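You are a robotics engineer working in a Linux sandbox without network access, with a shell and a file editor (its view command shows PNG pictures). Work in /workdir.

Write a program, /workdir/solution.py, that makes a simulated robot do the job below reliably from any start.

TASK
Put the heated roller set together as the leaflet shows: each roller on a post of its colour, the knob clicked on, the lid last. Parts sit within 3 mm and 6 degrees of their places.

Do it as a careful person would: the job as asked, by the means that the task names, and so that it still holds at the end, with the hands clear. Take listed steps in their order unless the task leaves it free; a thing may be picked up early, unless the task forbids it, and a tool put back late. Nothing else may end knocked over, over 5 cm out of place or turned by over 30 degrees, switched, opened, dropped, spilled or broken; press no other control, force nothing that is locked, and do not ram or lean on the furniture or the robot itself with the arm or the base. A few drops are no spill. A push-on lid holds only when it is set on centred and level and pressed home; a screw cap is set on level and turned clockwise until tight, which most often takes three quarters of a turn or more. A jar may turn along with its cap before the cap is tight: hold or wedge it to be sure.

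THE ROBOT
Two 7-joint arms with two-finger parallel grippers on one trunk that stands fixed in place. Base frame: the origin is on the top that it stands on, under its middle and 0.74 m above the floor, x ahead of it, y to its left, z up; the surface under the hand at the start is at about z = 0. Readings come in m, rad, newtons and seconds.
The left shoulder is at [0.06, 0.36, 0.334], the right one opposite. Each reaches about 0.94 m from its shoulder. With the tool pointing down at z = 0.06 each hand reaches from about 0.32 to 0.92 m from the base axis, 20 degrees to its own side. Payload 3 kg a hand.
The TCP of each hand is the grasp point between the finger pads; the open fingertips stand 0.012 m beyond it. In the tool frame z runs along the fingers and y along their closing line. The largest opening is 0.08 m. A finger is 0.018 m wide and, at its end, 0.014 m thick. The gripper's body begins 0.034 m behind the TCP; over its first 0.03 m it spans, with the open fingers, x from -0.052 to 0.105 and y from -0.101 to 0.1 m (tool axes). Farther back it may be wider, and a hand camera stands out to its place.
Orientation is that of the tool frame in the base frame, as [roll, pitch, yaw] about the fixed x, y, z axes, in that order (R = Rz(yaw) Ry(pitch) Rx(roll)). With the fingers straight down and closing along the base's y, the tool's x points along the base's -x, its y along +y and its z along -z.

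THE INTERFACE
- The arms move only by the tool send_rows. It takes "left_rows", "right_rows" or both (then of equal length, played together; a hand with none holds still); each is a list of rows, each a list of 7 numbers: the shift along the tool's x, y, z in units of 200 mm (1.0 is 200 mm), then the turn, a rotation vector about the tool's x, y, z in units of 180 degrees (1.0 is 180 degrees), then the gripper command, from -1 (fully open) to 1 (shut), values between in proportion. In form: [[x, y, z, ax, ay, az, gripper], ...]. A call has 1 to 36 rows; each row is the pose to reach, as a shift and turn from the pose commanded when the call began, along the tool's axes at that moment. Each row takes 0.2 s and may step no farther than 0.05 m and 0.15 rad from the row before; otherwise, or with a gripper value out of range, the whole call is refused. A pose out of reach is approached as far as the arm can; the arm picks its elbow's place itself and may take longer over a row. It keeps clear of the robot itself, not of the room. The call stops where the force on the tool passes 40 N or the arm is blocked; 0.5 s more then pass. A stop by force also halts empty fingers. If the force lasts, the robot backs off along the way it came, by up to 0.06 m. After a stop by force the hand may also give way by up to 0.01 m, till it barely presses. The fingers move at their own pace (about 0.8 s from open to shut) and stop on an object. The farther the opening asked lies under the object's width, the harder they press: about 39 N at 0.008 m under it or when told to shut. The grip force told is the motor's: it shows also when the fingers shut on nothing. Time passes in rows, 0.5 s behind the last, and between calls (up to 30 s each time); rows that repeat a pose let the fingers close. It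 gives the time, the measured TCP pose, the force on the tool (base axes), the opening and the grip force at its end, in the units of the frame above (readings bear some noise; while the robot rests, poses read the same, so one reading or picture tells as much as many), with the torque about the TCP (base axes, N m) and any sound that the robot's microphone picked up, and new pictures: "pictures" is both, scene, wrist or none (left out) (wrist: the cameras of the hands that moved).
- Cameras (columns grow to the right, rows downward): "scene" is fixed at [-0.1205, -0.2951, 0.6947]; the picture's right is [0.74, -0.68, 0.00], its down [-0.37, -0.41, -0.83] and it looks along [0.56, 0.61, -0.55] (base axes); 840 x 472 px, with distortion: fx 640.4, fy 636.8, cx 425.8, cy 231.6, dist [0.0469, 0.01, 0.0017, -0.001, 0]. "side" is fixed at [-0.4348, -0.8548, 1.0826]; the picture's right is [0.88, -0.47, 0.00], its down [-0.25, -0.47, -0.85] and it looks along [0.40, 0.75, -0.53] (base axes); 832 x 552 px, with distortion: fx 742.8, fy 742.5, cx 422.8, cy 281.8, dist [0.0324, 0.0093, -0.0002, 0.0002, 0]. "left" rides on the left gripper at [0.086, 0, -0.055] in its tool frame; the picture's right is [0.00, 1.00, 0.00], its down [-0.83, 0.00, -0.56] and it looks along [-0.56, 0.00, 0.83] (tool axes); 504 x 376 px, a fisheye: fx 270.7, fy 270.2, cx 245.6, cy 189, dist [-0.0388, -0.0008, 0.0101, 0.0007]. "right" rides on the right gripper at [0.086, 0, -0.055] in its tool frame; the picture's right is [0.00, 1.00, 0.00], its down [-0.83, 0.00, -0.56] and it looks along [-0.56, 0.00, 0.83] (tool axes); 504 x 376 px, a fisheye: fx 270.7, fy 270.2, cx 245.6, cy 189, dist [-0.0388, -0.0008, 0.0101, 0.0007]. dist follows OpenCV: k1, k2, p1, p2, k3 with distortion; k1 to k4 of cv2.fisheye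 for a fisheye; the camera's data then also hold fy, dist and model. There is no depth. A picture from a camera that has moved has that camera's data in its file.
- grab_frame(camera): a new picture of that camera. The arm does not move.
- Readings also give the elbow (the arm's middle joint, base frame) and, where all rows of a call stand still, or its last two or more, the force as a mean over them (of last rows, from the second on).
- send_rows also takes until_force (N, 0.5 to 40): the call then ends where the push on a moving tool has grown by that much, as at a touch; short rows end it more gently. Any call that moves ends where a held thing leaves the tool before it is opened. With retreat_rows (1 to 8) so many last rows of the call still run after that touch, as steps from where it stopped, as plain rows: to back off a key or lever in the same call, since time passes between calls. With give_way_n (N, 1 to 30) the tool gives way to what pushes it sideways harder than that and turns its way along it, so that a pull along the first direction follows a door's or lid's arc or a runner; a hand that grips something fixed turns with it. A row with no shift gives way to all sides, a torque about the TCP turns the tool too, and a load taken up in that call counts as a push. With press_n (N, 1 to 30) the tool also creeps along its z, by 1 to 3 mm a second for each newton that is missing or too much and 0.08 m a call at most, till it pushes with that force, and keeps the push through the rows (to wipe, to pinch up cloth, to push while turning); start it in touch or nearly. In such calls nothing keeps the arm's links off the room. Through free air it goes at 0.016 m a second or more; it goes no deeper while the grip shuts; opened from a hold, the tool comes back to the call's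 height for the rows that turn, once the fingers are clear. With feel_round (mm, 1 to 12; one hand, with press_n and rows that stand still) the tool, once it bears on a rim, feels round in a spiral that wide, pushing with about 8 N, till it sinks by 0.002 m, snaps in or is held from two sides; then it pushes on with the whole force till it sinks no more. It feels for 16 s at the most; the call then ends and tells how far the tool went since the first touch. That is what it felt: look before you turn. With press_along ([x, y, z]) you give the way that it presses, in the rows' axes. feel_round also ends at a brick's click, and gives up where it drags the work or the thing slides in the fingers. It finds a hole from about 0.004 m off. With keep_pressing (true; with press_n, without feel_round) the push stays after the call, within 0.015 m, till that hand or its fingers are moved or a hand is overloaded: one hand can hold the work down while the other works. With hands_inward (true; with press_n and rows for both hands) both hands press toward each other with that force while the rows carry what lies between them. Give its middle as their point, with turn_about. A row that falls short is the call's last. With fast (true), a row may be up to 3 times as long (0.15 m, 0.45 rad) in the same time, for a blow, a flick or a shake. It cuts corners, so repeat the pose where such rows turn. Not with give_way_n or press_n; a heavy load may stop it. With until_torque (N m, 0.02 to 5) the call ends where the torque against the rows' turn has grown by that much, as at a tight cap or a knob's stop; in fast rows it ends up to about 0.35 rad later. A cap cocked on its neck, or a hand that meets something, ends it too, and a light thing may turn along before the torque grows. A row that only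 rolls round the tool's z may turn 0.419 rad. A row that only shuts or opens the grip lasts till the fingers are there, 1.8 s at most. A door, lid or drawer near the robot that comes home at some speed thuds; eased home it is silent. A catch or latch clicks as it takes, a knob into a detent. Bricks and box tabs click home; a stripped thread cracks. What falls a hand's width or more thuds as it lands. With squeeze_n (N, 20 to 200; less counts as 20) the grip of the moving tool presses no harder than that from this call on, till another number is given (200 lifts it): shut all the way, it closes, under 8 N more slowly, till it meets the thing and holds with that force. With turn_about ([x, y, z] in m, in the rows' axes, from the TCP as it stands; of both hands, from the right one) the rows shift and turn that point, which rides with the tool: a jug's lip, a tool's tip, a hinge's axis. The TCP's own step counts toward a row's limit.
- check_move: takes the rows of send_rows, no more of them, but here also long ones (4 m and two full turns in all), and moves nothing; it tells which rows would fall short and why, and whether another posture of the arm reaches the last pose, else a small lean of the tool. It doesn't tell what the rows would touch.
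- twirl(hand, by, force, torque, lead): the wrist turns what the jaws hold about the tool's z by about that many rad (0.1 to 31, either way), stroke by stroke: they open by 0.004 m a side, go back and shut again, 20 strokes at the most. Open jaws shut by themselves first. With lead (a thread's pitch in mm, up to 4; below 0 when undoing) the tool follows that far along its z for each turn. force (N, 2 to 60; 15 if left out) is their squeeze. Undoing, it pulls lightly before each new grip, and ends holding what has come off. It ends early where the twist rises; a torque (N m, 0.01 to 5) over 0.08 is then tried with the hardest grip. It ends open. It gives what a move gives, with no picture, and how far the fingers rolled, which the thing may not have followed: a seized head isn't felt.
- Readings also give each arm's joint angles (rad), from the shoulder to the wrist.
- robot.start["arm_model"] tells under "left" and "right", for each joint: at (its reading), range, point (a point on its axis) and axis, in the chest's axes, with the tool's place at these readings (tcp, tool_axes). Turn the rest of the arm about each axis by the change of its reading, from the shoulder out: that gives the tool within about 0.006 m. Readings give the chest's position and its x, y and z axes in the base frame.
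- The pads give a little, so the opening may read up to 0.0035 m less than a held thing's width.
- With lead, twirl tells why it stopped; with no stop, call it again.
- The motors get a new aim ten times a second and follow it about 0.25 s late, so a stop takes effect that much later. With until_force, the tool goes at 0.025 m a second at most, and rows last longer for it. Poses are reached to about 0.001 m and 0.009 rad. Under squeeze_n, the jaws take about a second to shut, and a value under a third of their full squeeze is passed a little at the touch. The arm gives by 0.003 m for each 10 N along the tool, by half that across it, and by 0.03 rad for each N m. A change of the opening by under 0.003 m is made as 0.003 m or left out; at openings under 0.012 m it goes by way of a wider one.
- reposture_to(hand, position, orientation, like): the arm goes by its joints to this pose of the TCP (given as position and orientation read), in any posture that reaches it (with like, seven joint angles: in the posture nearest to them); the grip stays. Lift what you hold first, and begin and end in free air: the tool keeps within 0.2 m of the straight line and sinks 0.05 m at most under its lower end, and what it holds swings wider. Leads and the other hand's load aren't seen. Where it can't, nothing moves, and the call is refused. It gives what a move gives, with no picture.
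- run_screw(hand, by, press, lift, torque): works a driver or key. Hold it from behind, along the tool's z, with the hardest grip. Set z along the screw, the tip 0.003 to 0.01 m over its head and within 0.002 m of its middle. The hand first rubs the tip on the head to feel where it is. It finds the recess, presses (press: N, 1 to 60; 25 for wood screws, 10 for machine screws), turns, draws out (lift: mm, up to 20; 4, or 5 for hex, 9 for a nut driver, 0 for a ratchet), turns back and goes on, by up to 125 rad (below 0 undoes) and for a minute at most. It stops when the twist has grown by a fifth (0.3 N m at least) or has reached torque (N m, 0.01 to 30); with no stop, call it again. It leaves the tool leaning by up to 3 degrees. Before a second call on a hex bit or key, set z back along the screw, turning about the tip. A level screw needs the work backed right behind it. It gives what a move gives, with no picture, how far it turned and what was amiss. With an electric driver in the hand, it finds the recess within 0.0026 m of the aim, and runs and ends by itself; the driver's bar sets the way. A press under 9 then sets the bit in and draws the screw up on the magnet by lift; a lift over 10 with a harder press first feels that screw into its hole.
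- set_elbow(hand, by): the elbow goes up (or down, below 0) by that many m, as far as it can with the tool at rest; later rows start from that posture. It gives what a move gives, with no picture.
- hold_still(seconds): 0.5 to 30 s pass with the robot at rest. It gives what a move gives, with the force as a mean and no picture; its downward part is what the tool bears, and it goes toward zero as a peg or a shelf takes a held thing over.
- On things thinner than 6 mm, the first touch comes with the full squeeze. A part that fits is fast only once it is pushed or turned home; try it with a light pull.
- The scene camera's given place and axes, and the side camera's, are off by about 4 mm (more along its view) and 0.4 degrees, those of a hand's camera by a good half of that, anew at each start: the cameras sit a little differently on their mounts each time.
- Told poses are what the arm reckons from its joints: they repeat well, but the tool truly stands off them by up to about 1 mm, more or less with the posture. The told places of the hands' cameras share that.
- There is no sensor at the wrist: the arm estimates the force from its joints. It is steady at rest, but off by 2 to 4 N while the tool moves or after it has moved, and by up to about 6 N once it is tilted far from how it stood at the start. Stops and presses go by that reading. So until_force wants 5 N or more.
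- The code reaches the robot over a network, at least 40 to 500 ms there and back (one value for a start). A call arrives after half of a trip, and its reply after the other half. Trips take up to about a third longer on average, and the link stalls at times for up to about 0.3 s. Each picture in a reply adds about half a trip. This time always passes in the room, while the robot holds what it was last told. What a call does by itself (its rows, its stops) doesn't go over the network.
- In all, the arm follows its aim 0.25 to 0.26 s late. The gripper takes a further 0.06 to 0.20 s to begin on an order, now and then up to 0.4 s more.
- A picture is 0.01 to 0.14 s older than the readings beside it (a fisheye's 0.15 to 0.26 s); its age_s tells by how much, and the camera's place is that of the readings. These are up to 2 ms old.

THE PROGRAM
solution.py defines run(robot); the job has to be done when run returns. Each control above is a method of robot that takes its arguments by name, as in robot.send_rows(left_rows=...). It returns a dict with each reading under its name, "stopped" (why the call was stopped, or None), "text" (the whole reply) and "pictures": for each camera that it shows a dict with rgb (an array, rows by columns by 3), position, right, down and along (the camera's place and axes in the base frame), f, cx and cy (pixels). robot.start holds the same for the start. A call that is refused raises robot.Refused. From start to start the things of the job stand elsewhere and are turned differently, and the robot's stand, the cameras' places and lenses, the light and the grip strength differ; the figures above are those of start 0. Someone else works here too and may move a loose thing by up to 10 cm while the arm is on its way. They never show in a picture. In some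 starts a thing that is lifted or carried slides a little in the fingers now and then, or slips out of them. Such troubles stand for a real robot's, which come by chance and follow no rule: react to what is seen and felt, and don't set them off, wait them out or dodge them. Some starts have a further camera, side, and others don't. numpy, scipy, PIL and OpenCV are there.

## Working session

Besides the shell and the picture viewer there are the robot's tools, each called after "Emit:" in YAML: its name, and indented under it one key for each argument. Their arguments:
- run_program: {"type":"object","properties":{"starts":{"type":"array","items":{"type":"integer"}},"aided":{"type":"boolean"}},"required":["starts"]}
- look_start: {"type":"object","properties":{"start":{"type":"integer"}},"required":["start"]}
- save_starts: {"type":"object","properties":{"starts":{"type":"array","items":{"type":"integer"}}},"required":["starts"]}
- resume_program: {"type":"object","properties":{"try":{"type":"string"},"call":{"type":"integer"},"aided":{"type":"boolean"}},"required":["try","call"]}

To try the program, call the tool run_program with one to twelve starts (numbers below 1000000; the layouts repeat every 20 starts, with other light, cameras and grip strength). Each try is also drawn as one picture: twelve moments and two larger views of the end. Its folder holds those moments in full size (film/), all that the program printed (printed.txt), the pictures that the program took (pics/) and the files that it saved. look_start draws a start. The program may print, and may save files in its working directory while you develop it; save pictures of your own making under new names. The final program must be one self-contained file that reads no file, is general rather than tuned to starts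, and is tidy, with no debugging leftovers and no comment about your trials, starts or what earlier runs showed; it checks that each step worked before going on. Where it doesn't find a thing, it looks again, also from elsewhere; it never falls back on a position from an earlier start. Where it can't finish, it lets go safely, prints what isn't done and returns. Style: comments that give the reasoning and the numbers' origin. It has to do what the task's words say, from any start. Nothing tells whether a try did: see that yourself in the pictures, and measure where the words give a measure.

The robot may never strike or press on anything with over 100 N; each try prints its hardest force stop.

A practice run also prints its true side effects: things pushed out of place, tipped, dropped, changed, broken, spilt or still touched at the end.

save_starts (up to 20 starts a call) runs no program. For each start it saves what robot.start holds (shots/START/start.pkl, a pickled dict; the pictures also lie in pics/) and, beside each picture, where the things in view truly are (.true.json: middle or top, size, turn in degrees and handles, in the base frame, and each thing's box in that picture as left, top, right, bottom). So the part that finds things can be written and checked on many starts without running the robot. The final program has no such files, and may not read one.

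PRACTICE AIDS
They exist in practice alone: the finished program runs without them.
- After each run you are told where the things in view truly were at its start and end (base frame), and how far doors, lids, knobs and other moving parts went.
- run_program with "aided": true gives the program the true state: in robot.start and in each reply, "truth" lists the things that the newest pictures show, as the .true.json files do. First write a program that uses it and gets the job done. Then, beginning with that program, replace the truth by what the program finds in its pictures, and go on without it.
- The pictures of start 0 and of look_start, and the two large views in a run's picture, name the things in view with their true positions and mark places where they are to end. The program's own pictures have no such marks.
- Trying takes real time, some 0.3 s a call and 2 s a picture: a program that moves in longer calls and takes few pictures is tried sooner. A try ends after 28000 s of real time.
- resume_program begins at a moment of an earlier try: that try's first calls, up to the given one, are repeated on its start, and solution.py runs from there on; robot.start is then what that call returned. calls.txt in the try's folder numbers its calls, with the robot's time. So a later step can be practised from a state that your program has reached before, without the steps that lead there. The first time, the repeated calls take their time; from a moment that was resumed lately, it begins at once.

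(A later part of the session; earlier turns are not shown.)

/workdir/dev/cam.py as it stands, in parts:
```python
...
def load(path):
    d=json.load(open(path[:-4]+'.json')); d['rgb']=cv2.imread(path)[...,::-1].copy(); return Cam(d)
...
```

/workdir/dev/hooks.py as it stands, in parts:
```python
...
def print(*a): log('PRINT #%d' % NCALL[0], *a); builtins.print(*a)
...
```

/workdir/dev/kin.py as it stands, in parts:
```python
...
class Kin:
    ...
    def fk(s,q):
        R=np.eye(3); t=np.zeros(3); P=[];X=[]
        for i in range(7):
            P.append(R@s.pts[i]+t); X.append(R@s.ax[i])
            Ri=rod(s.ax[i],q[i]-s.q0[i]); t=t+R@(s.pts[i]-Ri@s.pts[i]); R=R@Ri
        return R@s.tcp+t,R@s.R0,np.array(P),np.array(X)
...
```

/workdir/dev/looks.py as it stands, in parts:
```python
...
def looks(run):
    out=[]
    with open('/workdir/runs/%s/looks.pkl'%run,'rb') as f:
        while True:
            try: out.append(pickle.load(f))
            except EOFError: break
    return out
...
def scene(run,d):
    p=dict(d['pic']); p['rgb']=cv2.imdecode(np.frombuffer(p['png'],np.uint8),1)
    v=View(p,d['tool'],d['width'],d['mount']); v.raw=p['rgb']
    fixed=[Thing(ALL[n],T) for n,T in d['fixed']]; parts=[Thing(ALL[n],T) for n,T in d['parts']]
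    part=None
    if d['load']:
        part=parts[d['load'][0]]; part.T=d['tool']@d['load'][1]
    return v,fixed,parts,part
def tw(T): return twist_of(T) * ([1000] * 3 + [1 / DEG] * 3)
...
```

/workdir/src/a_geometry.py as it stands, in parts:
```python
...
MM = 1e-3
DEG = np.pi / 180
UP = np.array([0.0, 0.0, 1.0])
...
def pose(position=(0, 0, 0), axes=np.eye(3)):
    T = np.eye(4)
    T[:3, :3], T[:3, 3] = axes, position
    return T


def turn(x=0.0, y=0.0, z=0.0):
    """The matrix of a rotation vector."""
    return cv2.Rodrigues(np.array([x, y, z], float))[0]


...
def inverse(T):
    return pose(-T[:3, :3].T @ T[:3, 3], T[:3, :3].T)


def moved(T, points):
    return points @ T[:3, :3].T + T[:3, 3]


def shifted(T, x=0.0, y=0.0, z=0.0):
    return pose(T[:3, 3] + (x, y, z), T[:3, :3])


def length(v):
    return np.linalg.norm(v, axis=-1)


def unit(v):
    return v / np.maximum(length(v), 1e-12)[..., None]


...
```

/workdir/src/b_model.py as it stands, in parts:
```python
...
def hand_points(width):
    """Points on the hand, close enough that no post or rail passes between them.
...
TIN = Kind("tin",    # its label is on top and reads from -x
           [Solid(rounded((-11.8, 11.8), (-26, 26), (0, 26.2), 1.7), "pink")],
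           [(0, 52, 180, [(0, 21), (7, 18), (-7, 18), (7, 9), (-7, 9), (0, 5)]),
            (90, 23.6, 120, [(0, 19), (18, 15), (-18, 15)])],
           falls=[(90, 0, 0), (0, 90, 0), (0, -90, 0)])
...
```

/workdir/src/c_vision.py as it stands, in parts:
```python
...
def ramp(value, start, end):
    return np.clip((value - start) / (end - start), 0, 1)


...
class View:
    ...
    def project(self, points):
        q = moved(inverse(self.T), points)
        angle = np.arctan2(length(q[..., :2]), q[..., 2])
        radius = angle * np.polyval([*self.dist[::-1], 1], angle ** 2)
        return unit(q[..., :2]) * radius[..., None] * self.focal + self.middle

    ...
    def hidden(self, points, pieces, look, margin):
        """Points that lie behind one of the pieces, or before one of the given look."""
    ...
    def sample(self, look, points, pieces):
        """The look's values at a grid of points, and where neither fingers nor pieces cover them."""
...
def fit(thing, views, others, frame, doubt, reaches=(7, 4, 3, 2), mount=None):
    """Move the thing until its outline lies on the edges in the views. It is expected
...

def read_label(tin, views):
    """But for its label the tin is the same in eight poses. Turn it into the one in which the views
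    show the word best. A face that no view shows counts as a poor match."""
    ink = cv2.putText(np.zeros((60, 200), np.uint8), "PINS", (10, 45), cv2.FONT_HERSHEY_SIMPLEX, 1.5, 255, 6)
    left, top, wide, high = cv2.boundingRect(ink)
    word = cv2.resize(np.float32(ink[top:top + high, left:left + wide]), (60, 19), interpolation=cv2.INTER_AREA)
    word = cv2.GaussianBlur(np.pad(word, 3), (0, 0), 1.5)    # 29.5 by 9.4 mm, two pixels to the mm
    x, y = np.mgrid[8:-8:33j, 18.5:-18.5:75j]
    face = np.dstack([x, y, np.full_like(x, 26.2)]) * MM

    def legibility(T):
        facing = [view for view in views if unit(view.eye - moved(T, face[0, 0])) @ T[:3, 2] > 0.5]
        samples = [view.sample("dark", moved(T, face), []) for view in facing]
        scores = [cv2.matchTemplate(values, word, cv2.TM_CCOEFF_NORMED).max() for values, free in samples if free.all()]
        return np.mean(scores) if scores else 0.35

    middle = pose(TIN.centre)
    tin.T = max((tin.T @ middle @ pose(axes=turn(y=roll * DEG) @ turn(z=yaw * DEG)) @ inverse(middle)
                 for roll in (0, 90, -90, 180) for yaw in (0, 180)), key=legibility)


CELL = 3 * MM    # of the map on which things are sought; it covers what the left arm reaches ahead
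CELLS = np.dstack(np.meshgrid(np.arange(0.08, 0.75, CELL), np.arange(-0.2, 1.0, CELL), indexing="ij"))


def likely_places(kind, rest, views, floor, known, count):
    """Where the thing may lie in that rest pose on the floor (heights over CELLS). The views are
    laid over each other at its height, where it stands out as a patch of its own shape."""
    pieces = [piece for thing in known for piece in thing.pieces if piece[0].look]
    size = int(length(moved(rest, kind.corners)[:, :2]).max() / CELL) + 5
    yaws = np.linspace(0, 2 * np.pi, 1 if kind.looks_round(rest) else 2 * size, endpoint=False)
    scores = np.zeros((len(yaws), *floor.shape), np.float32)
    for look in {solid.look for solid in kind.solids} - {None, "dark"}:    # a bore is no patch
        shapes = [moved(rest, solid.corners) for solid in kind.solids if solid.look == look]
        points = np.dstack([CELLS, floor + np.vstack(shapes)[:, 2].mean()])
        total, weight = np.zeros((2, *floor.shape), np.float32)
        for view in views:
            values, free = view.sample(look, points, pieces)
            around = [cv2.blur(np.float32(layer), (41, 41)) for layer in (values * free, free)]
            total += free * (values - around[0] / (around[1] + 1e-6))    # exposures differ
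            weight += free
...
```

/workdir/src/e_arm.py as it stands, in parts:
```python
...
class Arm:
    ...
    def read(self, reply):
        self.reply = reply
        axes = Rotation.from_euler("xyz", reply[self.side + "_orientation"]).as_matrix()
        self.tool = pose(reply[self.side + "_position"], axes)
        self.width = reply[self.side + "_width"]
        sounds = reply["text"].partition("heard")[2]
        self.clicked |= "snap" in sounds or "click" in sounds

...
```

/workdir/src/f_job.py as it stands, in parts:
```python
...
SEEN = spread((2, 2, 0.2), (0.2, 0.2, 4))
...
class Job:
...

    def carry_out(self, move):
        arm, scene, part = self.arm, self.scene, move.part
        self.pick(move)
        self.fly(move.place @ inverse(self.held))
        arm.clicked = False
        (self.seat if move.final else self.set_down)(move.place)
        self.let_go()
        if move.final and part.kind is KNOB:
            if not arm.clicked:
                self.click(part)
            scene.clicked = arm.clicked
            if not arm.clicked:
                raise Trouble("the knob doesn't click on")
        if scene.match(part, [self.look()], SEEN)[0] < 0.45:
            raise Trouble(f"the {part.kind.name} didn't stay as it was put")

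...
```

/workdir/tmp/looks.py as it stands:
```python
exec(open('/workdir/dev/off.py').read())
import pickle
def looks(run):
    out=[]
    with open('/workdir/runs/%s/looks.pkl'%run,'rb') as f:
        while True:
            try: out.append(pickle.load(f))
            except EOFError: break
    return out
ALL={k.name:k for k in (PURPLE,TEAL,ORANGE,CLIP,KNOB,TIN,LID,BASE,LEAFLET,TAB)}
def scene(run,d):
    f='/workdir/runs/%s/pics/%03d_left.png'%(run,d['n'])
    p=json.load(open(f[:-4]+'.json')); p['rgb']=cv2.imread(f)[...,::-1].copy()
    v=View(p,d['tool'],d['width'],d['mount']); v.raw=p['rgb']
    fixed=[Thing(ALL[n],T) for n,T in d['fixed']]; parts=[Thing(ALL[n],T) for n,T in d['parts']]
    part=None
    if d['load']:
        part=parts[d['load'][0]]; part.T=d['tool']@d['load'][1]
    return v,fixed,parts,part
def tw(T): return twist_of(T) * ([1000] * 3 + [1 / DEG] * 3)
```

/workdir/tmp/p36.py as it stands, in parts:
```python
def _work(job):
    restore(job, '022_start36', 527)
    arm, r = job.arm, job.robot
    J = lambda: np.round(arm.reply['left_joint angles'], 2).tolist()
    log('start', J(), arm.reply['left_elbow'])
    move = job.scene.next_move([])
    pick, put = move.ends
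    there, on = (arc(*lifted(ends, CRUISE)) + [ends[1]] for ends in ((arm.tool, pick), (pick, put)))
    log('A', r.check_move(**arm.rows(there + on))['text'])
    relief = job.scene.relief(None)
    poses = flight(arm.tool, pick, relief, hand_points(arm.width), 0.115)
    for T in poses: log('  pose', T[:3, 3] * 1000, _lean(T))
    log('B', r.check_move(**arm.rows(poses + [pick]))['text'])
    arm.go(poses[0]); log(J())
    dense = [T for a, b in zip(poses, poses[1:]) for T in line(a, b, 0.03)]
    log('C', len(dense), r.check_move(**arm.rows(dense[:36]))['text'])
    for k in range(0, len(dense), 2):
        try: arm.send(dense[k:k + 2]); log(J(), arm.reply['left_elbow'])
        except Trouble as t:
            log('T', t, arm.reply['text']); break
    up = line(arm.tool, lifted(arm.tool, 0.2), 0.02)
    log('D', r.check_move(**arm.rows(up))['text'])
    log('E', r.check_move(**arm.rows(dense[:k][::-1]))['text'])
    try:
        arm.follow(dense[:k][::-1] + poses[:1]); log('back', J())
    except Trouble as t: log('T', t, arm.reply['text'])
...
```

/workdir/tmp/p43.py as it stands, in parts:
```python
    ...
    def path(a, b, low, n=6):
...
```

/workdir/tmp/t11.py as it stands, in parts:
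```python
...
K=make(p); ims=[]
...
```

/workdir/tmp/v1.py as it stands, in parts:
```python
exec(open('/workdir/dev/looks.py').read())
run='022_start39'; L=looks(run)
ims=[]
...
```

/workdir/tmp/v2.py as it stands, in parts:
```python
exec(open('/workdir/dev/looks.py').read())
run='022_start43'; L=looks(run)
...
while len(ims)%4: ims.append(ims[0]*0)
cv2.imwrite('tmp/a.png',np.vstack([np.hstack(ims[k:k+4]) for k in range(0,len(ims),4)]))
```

```bash
cd /workdir; cut -c1-200 runs/025_start43/log.txt
```

```text
CWD /workdir/runs/025_start43 270.7
  #332 t667 n8 [398.3 236.6 260.2] err [ 0.  -0.3  0.2] w50.4 F [-0.2 -0.6 -0.9]   
  #333 t668 n1 [398.8 236.7 259.9] err [ 0.5 -0.2 -0.1] w50.4 F [ 0.2 -0.6 -0.7]   
REPOSTURE [0.192, -0.333, 0.183, 2.578, -0.009, 1.143, -0.248]
  #335 t671 n7 [371.2 179.9 150. ] err [-0.6 -0.1  0. ] w50.4 F [ 0.2 -1.8 -1.3]   
[0.27, -0.2, 0.28, 2.85, 0.12, 0.48, -0.08] 670.7
0 0.205 0.30 -30 bbbxx###      x      xx
0 0.205 0.30 -20 bbbxbx#                
0 0.205 0.30  20            xxxxbbx     
0 0.205 0.30  30   x      xxxbbbbbbbb   
0 0.205 0.30  40         xxbOOO#OOObbb #
0 0.205 0.30  50        xxxOOOO#OOOObbx#
0 0.205 0.37 -30 x#####x##            ##
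0 0.205 0.37  20           #  bbb       
0 0.205 0.37  30          ###bbbbbxx##  
0 0.205 0.37  40         x####OOOOO###  
0 0.205 0.37  50        xx############x 
0 0.205 0.44 -30 ########      x   #####
0 0.205 0.44 -20 ######x           ## ##
0 0.205 0.44  20       ##  bbxxxx##x    
0 0.205 0.44  30   x   ####bbbOO#####   
0 0.205 0.44  40       #####OOO######x  
0 0.205 0.44  50       ##############bx 
0 0.205 0.51 -30 ######Obxx   bxb#######
0 0.205 0.51 -20 ###OObxxxx         x###
0 0.205 0.51 -10 bbbxxxxxxx         xxxx
0 0.205 0.51   0 bbbxxxxxxxxxxxxxxxxxxxx
0 0.205 0.51  10        xxbxbxxxxxxxxxx 
0 0.205 0.51  20        bbbbbOOOOOOxxxx 
0 0.205 0.51  30  xxb#####bOOOO####Obxx 
0 0.205 0.51  40  xxb######OOO######Oxxx
0 0.205 0.51  50     ##############OOOxx
0 0.240 0.30 -30 b##OO####  # xxb    xxb
0 0.240 0.30 -20 bbbxb###             xx
0 0.240 0.30 -10 bbbxxxx               x
0 0.240 0.30  10           xxxxxxxxx    
0 0.240 0.30  20          xxxxbbbbbxb   
0 0.240 0.30  30  xxb    xxbOO##OOOObx  
0 0.240 0.30  40 # x    xxbOOO###OOOOxx#
0 0.240 0.30  50       xxbOOOO###O###xx#
0 0.240 0.37 -30 ###########   x     b##
0 0.240 0.37 -20 #######x###          ##
0 0.240 0.37 -10 #bbbx   # #           #
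0 0.240 0.37  10           ###bbbx   # #
0 0.240 0.37  20          ####bbbbbxx###
0 0.240 0.37  30   x     x##############
0 0.240 0.37  40        xx##############
0 0.240 0.37  50       xxb##############
0 0.240 0.44 -30 ##########   bxb ######
0 0.240 0.44 -20 #######xx         #####
0 0.240 0.44 -10 bbb###xx          ###xb
0 0.240 0.44  10       ###xxxxxx###xx   
0 0.240 0.44  20       ####b########xx  
0 0.240 0.44  30  bxb ################# 
0 0.240 0.44  40   x  ################# 
0 0.240 0.44  50      #################x
0 0.240 0.51 -30 ########xxxbbbx########
0 0.240 0.51 -20 #####OO#xxxxxxb##xb####
0 0.240 0.51 -10 b#bObbxxxxxxxxx##xbxxxx
0 0.240 0.51   0 bbbxxxxxxxxxxxxxxxxxxxx
0 0.240 0.51  10 bbb##xbxbxbbb#OOObxxxxx
0 0.240 0.51  20 bbb##xxbx#OOO##O#OO#xxx
0 0.240 0.51  30 bbx#################bxx
0 0.240 0.51  40 bbx##################xx
0 0.240 0.51  50 bbx##################bx
0 0.270 0.30 -30 b###O####x###bxbb xxxbO
0 0.270 0.30 -20 b##OO####xx##xbx  bxxxb
0 0.270 0.30 -10 bb#xbxxxxxxx#    xxxxxx
0 0.270 0.30   0 bbxxxxxxxxxxxxxxxxxxxxx
0 0.270 0.30  10 #    bxxxxxxbx#xbxxxxxx
0 0.270 0.30  20 #bbx  xxbxbOO##OOObxxxx
0 0.270 0.30  30 #xxbb xxxbOOO###OO###x#
0 0.270 0.30  40 ##xb  xxxOOOO####O###x#
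0 0.270 0.30  50 #bxb xxxOOOOO##########
0 0.270 0.37 -30 #############xxb  #####
0 0.270 0.37 -10 #####x######      #####
0 0.270 0.37   0 #bbbbb#######xxxxx#####
0 0.270 0.37  10       ########bbbb#####
0 0.270 0.37  30 #bxb  #################
0 0.270 0.37  40 #bxb  #################
0 0.270 0.37  50 #    b#################
0 0.270 0.44 -30 ############bbx########
0 0.270 0.44 -20 ###########xxxb########
0 0.270 0.44 -10 ###########xxxx########
0 0.270 0.44   0 ###########xxxx########
0 0.270 0.44  10 ##b#########xb#########
0 0.270 0.44  20 bbb####################
0 0.270 0.44  30 bbx####################
0 0.270 0.44  40 bbx####################
0 0.270 0.44  50 bb#####################
0 0.270 0.51 -30 ###########bbO#########
0 0.270 0.51 -20 ##########xxxO#########
0 0.270 0.51 -10 ##########xxxx#########
0 0.270 0.51   0 ##########xxxx#########
0 0.270 0.51  10 #b#########O#O########x
0 0.270 0.51  20 bb#########O##########x
0 0.270 0.51  30 bx#####################
0 0.270 0.51  40 bb#####################
0 0.270 0.51  50 bb#####################
  #336 t758 n1 [372.3 180.9 150.4] err [0.5 0.9 0.4] w50.4 F [-0.5 -1.6 -1.3]   
[0.27, -0.19, 0.28, 2.85, 0.12, 0.49, -0.09] 758.5
  #337 t760 n2 [345.6 194.4 158.8] err [-0.2 -0.6 -1.2] w50.4 F [ 0.1  0.3 -1. ]   
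REPOSTURE [-0.946, 0.3, 1.7, 2.608, 2.351, -0.492, 0.901]
rep [-0.95, 0.3, 1.7, 2.61, 2.35, -0.49, 0.9] [0.1751, 0.3799, 0.639] 763.3 None [345.4 194.8 160. ]
  #339 t764 n2 [346.1 195.4 140.5] err [0.3 0.4 0.5] w50.4 F [-0.2 -0.7 -1.3]   
1 0.205 0.30 -20       b b b       # b b
1 0.205 0.30 -10 b b x b b b b O b b b x
1 0.205 0.30   0 b b b b b b b b b b b x
1 0.205 0.30  10 b b b b b b b x x x x x
1 0.205 0.30  20       b b b       x x x
1 0.205 0.37 -20       b b #  #####b b b
1 0.205 0.37 -10 b b b b b # b b b b b b
1 0.205 0.37   0 b b b b b b b b b b b x
1 0.205 0.37  10 b b b b b b b x x x x #
1 0.205 0.37  20       b b b       x x #
1 0.205 0.44 -20       ##b#########b b b
1 0.205 0.44 -10 b b b ##b b O O ##b b x
1 0.205 0.44   0 b b b b b b b b b b b x
1 0.205 0.44  10 b b ##b b b b b x ##x x
1 0.205 0.44  20     ##b b b       ##x x
1 0.205 0.51 -20       b #######   x O b
1 0.205 0.51 -10 b b b b O O O O O O O b
1 0.205 0.51   0 O O O O O O O O O O O x
1 0.205 0.51  10 x O O O O b b b x O x x
1 0.205 0.51  20       x O b       x x x
1 0.240 0.30 -20       b b x      ###b b
1 0.240 0.30 -10 b b b b b O O O O O b x
1 0.240 0.30   0 x b b b b b b b b b b x
1 0.240 0.30  10 x b O O b b b x x b x x
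1 0.240 0.30  20       x b b       x x x
1 0.240 0.37 -20       b b########## ###
1 0.240 0.37 -10 b b b b b ### O O O # #
1 0.240 0.37   0 b b b b b b b b b b b x
1 0.240 0.37  10 # b b O # # b x x x x #
1 0.240 0.37  20 #     x ###       x x##
1 0.240 0.44 -20       ############# b b
1 0.240 0.44 -10 b b b ### O O O###O b x
1 0.240 0.44   0 x b x x b x x O O O b x
1 0.240 0.44  10 x O###O b b b b x ### x
1 0.240 0.44  20 ####### b b       ####x
1 0.240 0.51 -20    ## x########## x#O O
1 0.240 0.51 -10 O O## O O O x#x O O O O
1 0.240 0.51   0 O O O O O O O O O O O x
1 0.240 0.51  10 x#x O O O O O O## x x x
1 0.240 0.51  20  ## # x#O O    ## O x#x
1 0.270 0.30 -20 #     x O x  ##  #### x
1 0.270 0.30 -10 # b b x O O O # O O O x
1 0.270 0.30   0 x O O O O O O O O O O x
1 0.270 0.30  10 x # O O O O # O x O x x
1 0.270 0.30  20  ##   x O b##     b x x
1 0.270 0.37 -10 b b b ########### #####
1 0.270 0.37   0 # b O ####### O O #####
1 0.270 0.37  10 ##x O ######b x x #####
1 0.270 0.44 -10 b O####################
1 0.270 0.44   0 O O######## ###########
1 0.270 0.44  10 x ######### ##O########
1 0.270 0.51 -20   ####################O
1 0.270 0.51 -10 O ####################x
1 0.270 0.51   0 O ####################x
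1 0.270 0.51  10 # ########O## #########
1 0.270 0.51  20 ##########O   #########
REPOSTURE [0.784, -0.326, -0.311, 2.936, -0.194, 0.525, 0.129]
rep [0.78, -0.33, -0.31, 2.94, -0.19, 0.52, 0.13] [0.059, 0.397, 0.659] 817.0 None [346.2 195.  159.9]
  #341 t819 n6 [397.5 236.9 260.4] err [-0.8  0.   0.4] w50.4 F [-0.8 -1.1 -0.9]   
PRINT #341 Not done: clip, knob, tin, lid
END calls 341 cpu 10 real 413
```

```bash
cd /workdir; cat > tmp/fk1.py <<'EOF'
exec(open('/workdir/dev/looks.py').read())
from kin import Kin
s=pickle.load(open(sorted(glob.glob('/workdir/shots/*/start.pkl'))[0],'rb')); K=Kin(s,'left')
H=hand_points(.05)
def show(a,b):
    for t in np.linspace(0,1,9):
        p,R,P,X=K.fk(np.array(a)*(1-t)+np.array(b)*t); W=H@R.T+p
        print('  ',(p*1000).round(),'tilt %.0f'%(np.arccos(-R[2,2])/DEG),'low %.0f'%(W[:,2].min()*1000),'xmax %.0f ymax %.0f'%(W[:,0].max()*1000,W[:,1].max()*1000))
home=[0.19,-0.33,0.18,2.58,-0.01,1.14,-0.25]
print('home->flip'); show(home,[-0.95,0.29,1.7,2.6,2.37,-0.48,0.88])
print('flip z14->home'); show([-0.78,0.26,1.52,2.62,2.33,-0.42,0.93],home)
print('36->home'); show([0.37,0.22,-0.13,2.38,-2.58,-0.55,1.34],home)
EOF
python3 tmp/fk1.py
cat > tmp/v3.py <<'EOF'
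exec(open('/workdir/dev/looks.py').read())
# rectified long faces of the tin in close looks, with the pose as believed
rows=[]
for run in ('022_start39','022_start36','022_start37'):
  for d in looks(run):
    if d['stage'] not in ('pick','carry_out','aim_at') : continue
    v,fixed,parts,held=scene(run,d)
    tin=[p for p in parts if p.kind is TIN]
    if not tin or length(tin[0].centre-v.tool[:3,3])>.1: continue
    t=tin[0]; fit(t,[v],[],pose(t.centre),SEEN)
    ims=[]
    for roll in (0,90,180,270):
        T=t.T@pose(TIN.centre)@pose(axes=turn(y=roll*DEG))
        h=.0131 if roll%180==0 else .0118
        x,y=np.mgrid[16:-16:64j,28:-28:112j]
        P=moved(T,np.dstack([x,y,x*0+h*1000])*MM)
        c=unit(v.eye-P[32,56])@T[:3,2]
        im=cv2.remap(v.raw[...,::-1],np.float32(v.project(P)),None,cv2.INTER_LINEAR)
        im=np.uint8(np.clip(im*(120/im[10:-10,10:-10].mean()),0,255))*(c>.2)
        im=np.uint8(im); cv2.putText(im,'%.1f'%c,(2,10),0,.35,(255,255,255),1); ims.append(im)
    lab=np.zeros((64,70,3),np.uint8); cv2.putText(lab,'%s %d'%(run[-2:],d['n']),(2,20),0,.4,(255,255,255),1); cv2.putText(lab,d['stage'],(2,40),0,.4,(255,255,255),1)
    rows.append(np.hstack([lab]+ims))
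while len(rows)%3: rows.append(rows[0]*0)
n=len(rows)//3
cv2.imwrite('tmp/a.png',np.hstack([np.vstack(rows[k*n:k*n+n]) for k in range(3)]))
EOF
python3 tmp/v3.py
```

```text
home->flip
   [399. 238. 259.] tilt 15 low 245 xmax 532 ymax 336
   [418. 180. 234.] tilt 11 low 216 xmax 531 ymax 300
   [440. 140. 215.] tilt 17 low 192 xmax 518 ymax 272
   [461. 120. 199.] tilt 24 low 172 xmax 531 ymax 293
   [475. 121. 184.] tilt 29 low 155 xmax 563 ymax 308
   [474. 136. 169.] tilt 31 low 141 xmax 567 ymax 304
   [452. 159. 157.] tilt 29 low 132 xmax 542 ymax 308
   [409. 180. 152.] tilt 22 low 133 xmax 494 ymax 312
   [347. 192. 161.] tilt 12 low 147 xmax 441 ymax 313
flip z14->home
   [346. 197. 140.] tilt 12 low 126 xmax 441 ymax 317
   [407. 183. 138.] tilt 22 low 119 xmax 493 ymax 315
   [449. 160. 149.] tilt 28 low 125 xmax 540 ymax 310
   [469. 137. 166.] tilt 31 low 138 xmax 563 ymax 306
   [470. 121. 184.] tilt 29 low 155 xmax 559 ymax 309
   [456. 121. 200.] tilt 24 low 173 xmax 528 ymax 294
   [436. 141. 216.] tilt 17 low 193 xmax 517 ymax 274
   [416. 181. 235.] tilt 11 low 217 xmax 531 ymax 301
   [399. 238. 259.] tilt 15 low 245 xmax 532 ymax 336
36->home
   [381. 186. 144.] tilt 15 low 130 xmax 486 ymax 316
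   [439. 142. 167.] tilt 25 low 144 xmax 533 ymax 287
   [496. 129. 199.] tilt 34 low 170 xmax 574 ymax 265
   [540. 144. 231.] tilt 39 low 191 xmax 604 ymax 259
   [560. 179. 254.] tilt 39 low 212 xmax 617 ymax 276
   [552. 217. 265.] tilt 35 low 229 xmax 611 ymax 298
   [518. 247. 265.] tilt 27 low 237 xmax 587 ymax 326
   [464. 255. 260.] tilt 17 low 237 xmax 550 ymax 341
   [399. 238. 259.] tilt 15 low 245 xmax 532 ymax 336
```

View /workdir/tmp/a.png

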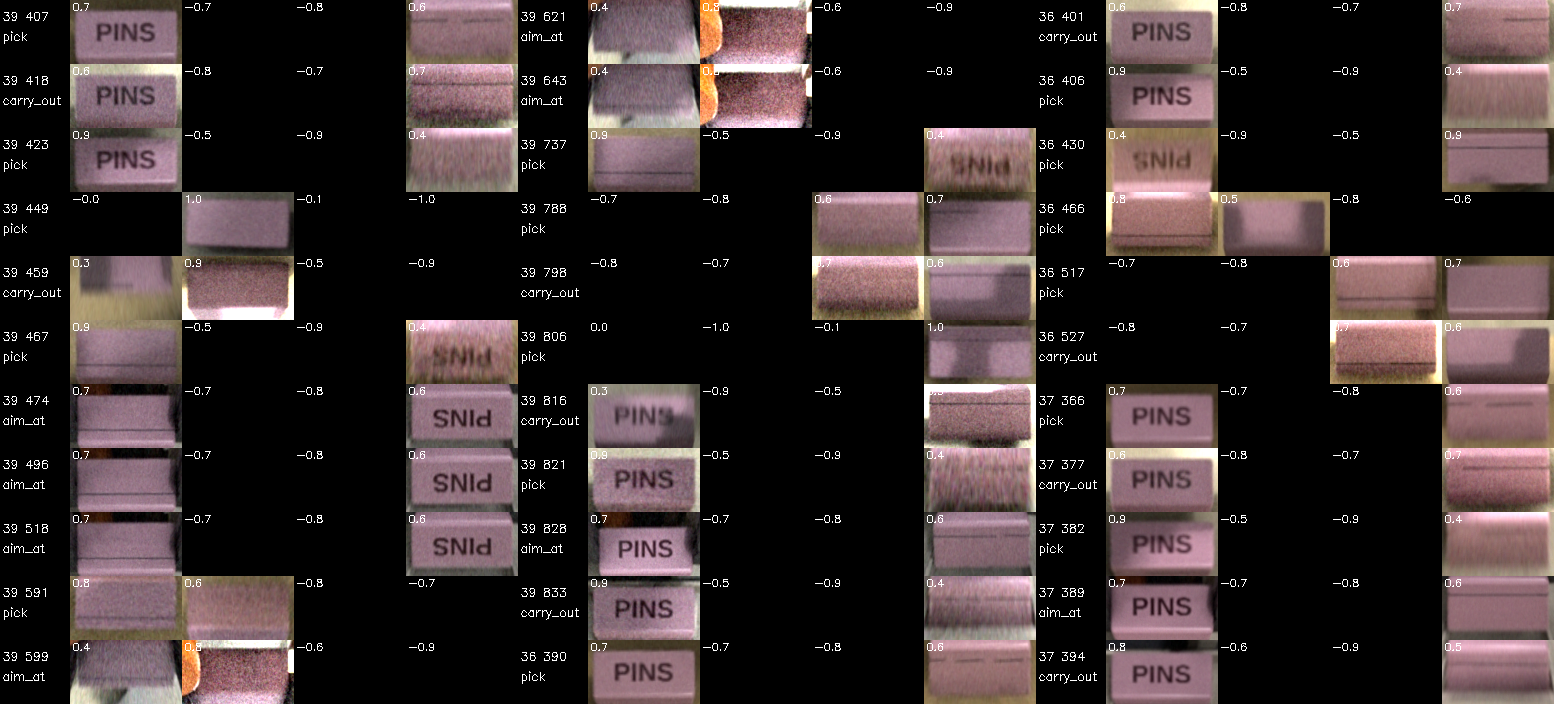

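```bash
cd /workdir; cat tmp/ed.py; python3 - <<'EOF'
import sys; sys.path.insert(0,'tmp')
s=open('src/c_vision.py').read()
a=s.index('def read_label'); b=s.index('CELL = 3 * MM')
new='''def read_label(tin, views):
    """But for the word on its top and the seam 6.5 mm under it, the tin is the same in eight poses.
    Turn it into the one that the views bear out, and tell whether that is a new one. A mark counts
    for a pose where it shows, against it where it should show and doesn't, and not at all if hidden."""
    ink = cv2.putText(np.zeros((60, 200), np.uint8), "PINS", (10, 45), cv2.FONT_HERSHEY_SIMPLEX, 1.5, 255, 6)
    left, top, wide, high = cv2.boundingRect(ink)
    word = cv2.resize(np.float32(ink[top:top + high, left:left + wide]), (60, 19), interpolation=cv2.INTER_AREA)
    word = cv2.GaussianBlur(np.pad(word, 3), (0, 0), 1.5)    # 29.5 by 9.4 mm, two pixels to the mm

    def shots(T, normal, x, y, z, least):
        """A patch of a face as the views show it, if they do so with that many pixels to the mm."""
        points = moved(T, np.dstack(np.broadcast_arrays(x, y, z)) * MM)
        for view in views:
            ray = view.eye - points.mean((0, 1))
            values, free = view.sample("dark", points, [])
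            if free.all() and unit(ray) @ T[:3, :3] @ normal * view.focal[0] * MM / length(ray) > least:
                yield values

    def evidence(T):
        across, along = np.mgrid[8:-8:33j, 18.5:-18.5:75j]
        marks = [cv2.matchTemplate(values, word, cv2.TM_CCOEFF_NORMED).max() - 0.4
                 for values in shots(T, UP, across, along, 26.2, 0.4)]
        for side in (-1, 1):
            for values in shots(T, (side, 0, 0), 11.8 * side, along, 19.7 + across / 2, 1.0):
                darkness = values.mean(1)
                ridge = darkness[7:-7] - np.maximum(darkness[:-14], darkness[14:])
                marks.append(0.3 * ramp(ridge.max(), 0.01, 0.07) - 0.15)
                if DEBUG: print('      ridge %.3f'%ridge.max(), ridge.argmax())
        return sum(marks)

    middle = pose(TIN.centre)
    poses = [tin.T @ middle @ pose(axes=turn(y=roll * DEG) @ turn(z=yaw * DEG)) @ inverse(middle)
             for roll in (0, 90, -90, 180) for yaw in (0, 180)]
    scores = np.array([evidence(T) for T in poses])
    if scores.max() < scores[0] + 0.1:
        return False
    lowest = [moved(T, TIN.corners)[:, 2].min() for T in poses]    # its faces differ in width
    tin.T = shifted(poses[scores.argmax()], z=lowest[0] - lowest[scores.argmax()])
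    return True


'''
open('src/c_vision.py','w').write(s[:a]+new+s[b:])
EOF
cat > tmp/t_lab.py <<'EOF'
exec(open('/workdir/dev/looks.py').read())
DEBUG=False
import builtins
for run in ('022_start39','022_start36','022_start37','022_start38','022_start40'):
  for d in looks(run):
    if d['stage'] not in ('pick','carry_out') : continue
    v,fixed,parts,held=scene(run,d)
    tin=[p for p in parts if p.kind is TIN]
    if not tin or length(tin[0].centre-v.tool[:3,3])>.1: continue
    t=tin[0]; fit(t,[v],[],pose(t.centre),SEEN); T0=t.T
    out=[]; print=lambda *a: out.append(a[0].split()[1]+'@%d'%a[1]); DEBUG=True
    r=read_label(t,[v]); print=builtins.print
    print(run[-2:],d['n'],d['stage'],r,tw(inverse(T0)@t.T)[3:].round(),'up %.0f'%t.T[2,2],*out[::2])
EOF
python3 tmp/t_lab.py
```

```text
def sub(path, old, new):
    path='/workdir/'+path
    s=open(path).read()
    assert s.count(old)==1,(path,old[:80],s.count(old))
    open(path,'w').write(s.replace(old,new))
39 407 pick False [0. 0. 0.] up 1 0.183@12 0.110@18 -0.010@6 -0.015@9
39 418 carry_out False [0. 0. 0.] up 1 0.377@11 0.128@16 -0.047@13 0.040@1
39 423 pick False [0. 0. 0.] up 1 0.194@18 -0.008@3
39 449 pick True [  0. -90.   0.] up -1 0.003@18 -0.001@13
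39 459 carry_out True [  0. -90.  -0.] up -0 0.011@11 -0.055@18
39 467 pick True [-127.   -0.  127.] up 0 -0.019@13 0.290@11
39 591 pick True [  0. -90.  -0.] up 0 0.021@8 0.008@5 0.229@10
39 737 pick True [-127.   -0.  127.] up 0 -0.009@0 0.357@11
39 788 pick False [0. 0. 0.] up -0 0.102@10 -0.007@7 -0.030@11 0.012@7
39 798 carry_out False [0. 0. 0.] up 0 0.235@10 -0.145@18 0.032@18 -0.050@5
39 806 pick False [0. 0. 0.] up -0 0.115@11 -0.023@18
39 816 carry_out False [0. 0. 0.] up 1 0.544@11 -0.061@15
39 821 pick False [0. 0. 0.] up 1 0.067@18 0.004@7
39 833 carry_out False [0. 0. 0.] up 1 -0.038@3 0.006@1
36 390 pick False [0. 0. 0.] up 1 0.176@13 0.107@18 -0.002@5
36 401 carry_out False [0. 0. 0.] up 1 0.153@11 0.059@15 -0.023@13 -0.072@0
36 406 pick False [0. 0. 0.] up 1 0.241@18 -0.010@6
36 430 pick True [  0.  -0. 180.] up -0 0.371@11 -0.025@18
36 466 pick True [  0. -90.   0.] up -1 -0.055@13 -0.012@15 0.316@7
36 517 pick True [ 0. 90. -0.] up -1 0.006@10 0.291@5 -0.009@10 -0.003@14
36 527 carry_out True [ 0. 90.  0.] up -1 -0.011@18 0.279@6 0.038@12 -0.114@7
37 366 pick False [0. 0. 0.] up 1 0.157@12 0.027@18 -0.004@5 -0.062@10
37 377 carry_out False [0. 0. 0.] up 1 0.263@12 -0.000@17 -0.000@8 -0.130@4
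37 382 pick False [0. 0. 0.] up 1 0.103@18 -0.009@6
37 394 carry_out False [0. 0. 0.] up 1 -0.014@6 -0.017@2
38 371 pick False [0. 0. 0.] up 1 0.193@12 0.164@18 0.006@8 -0.047@9
38 382 carry_out False [0. 0. 0.] up 1 0.437@12 0.138@15 0.019@2 -0.024@0
38 387 pick False [0. 0. 0.] up 1 0.086@18 0.003@6
38 399 carry_out False [0. 0. 0.] up 1 -0.001@7 -0.018@18
40 366 pick False [0. 0. 0.] up 1 0.198@12 0.128@18 -0.004@8 -0.020@13
40 377 carry_out False [0. 0. 0.] up 1 0.592@12 0.083@16 -0.031@3 -0.088@3
40 382 pick False [0. 0. 0.] up 1 0.278@18 -0.006@7
40 394 carry_out False [0. 0. 0.] up 1 -0.016@9 0.057@18
```

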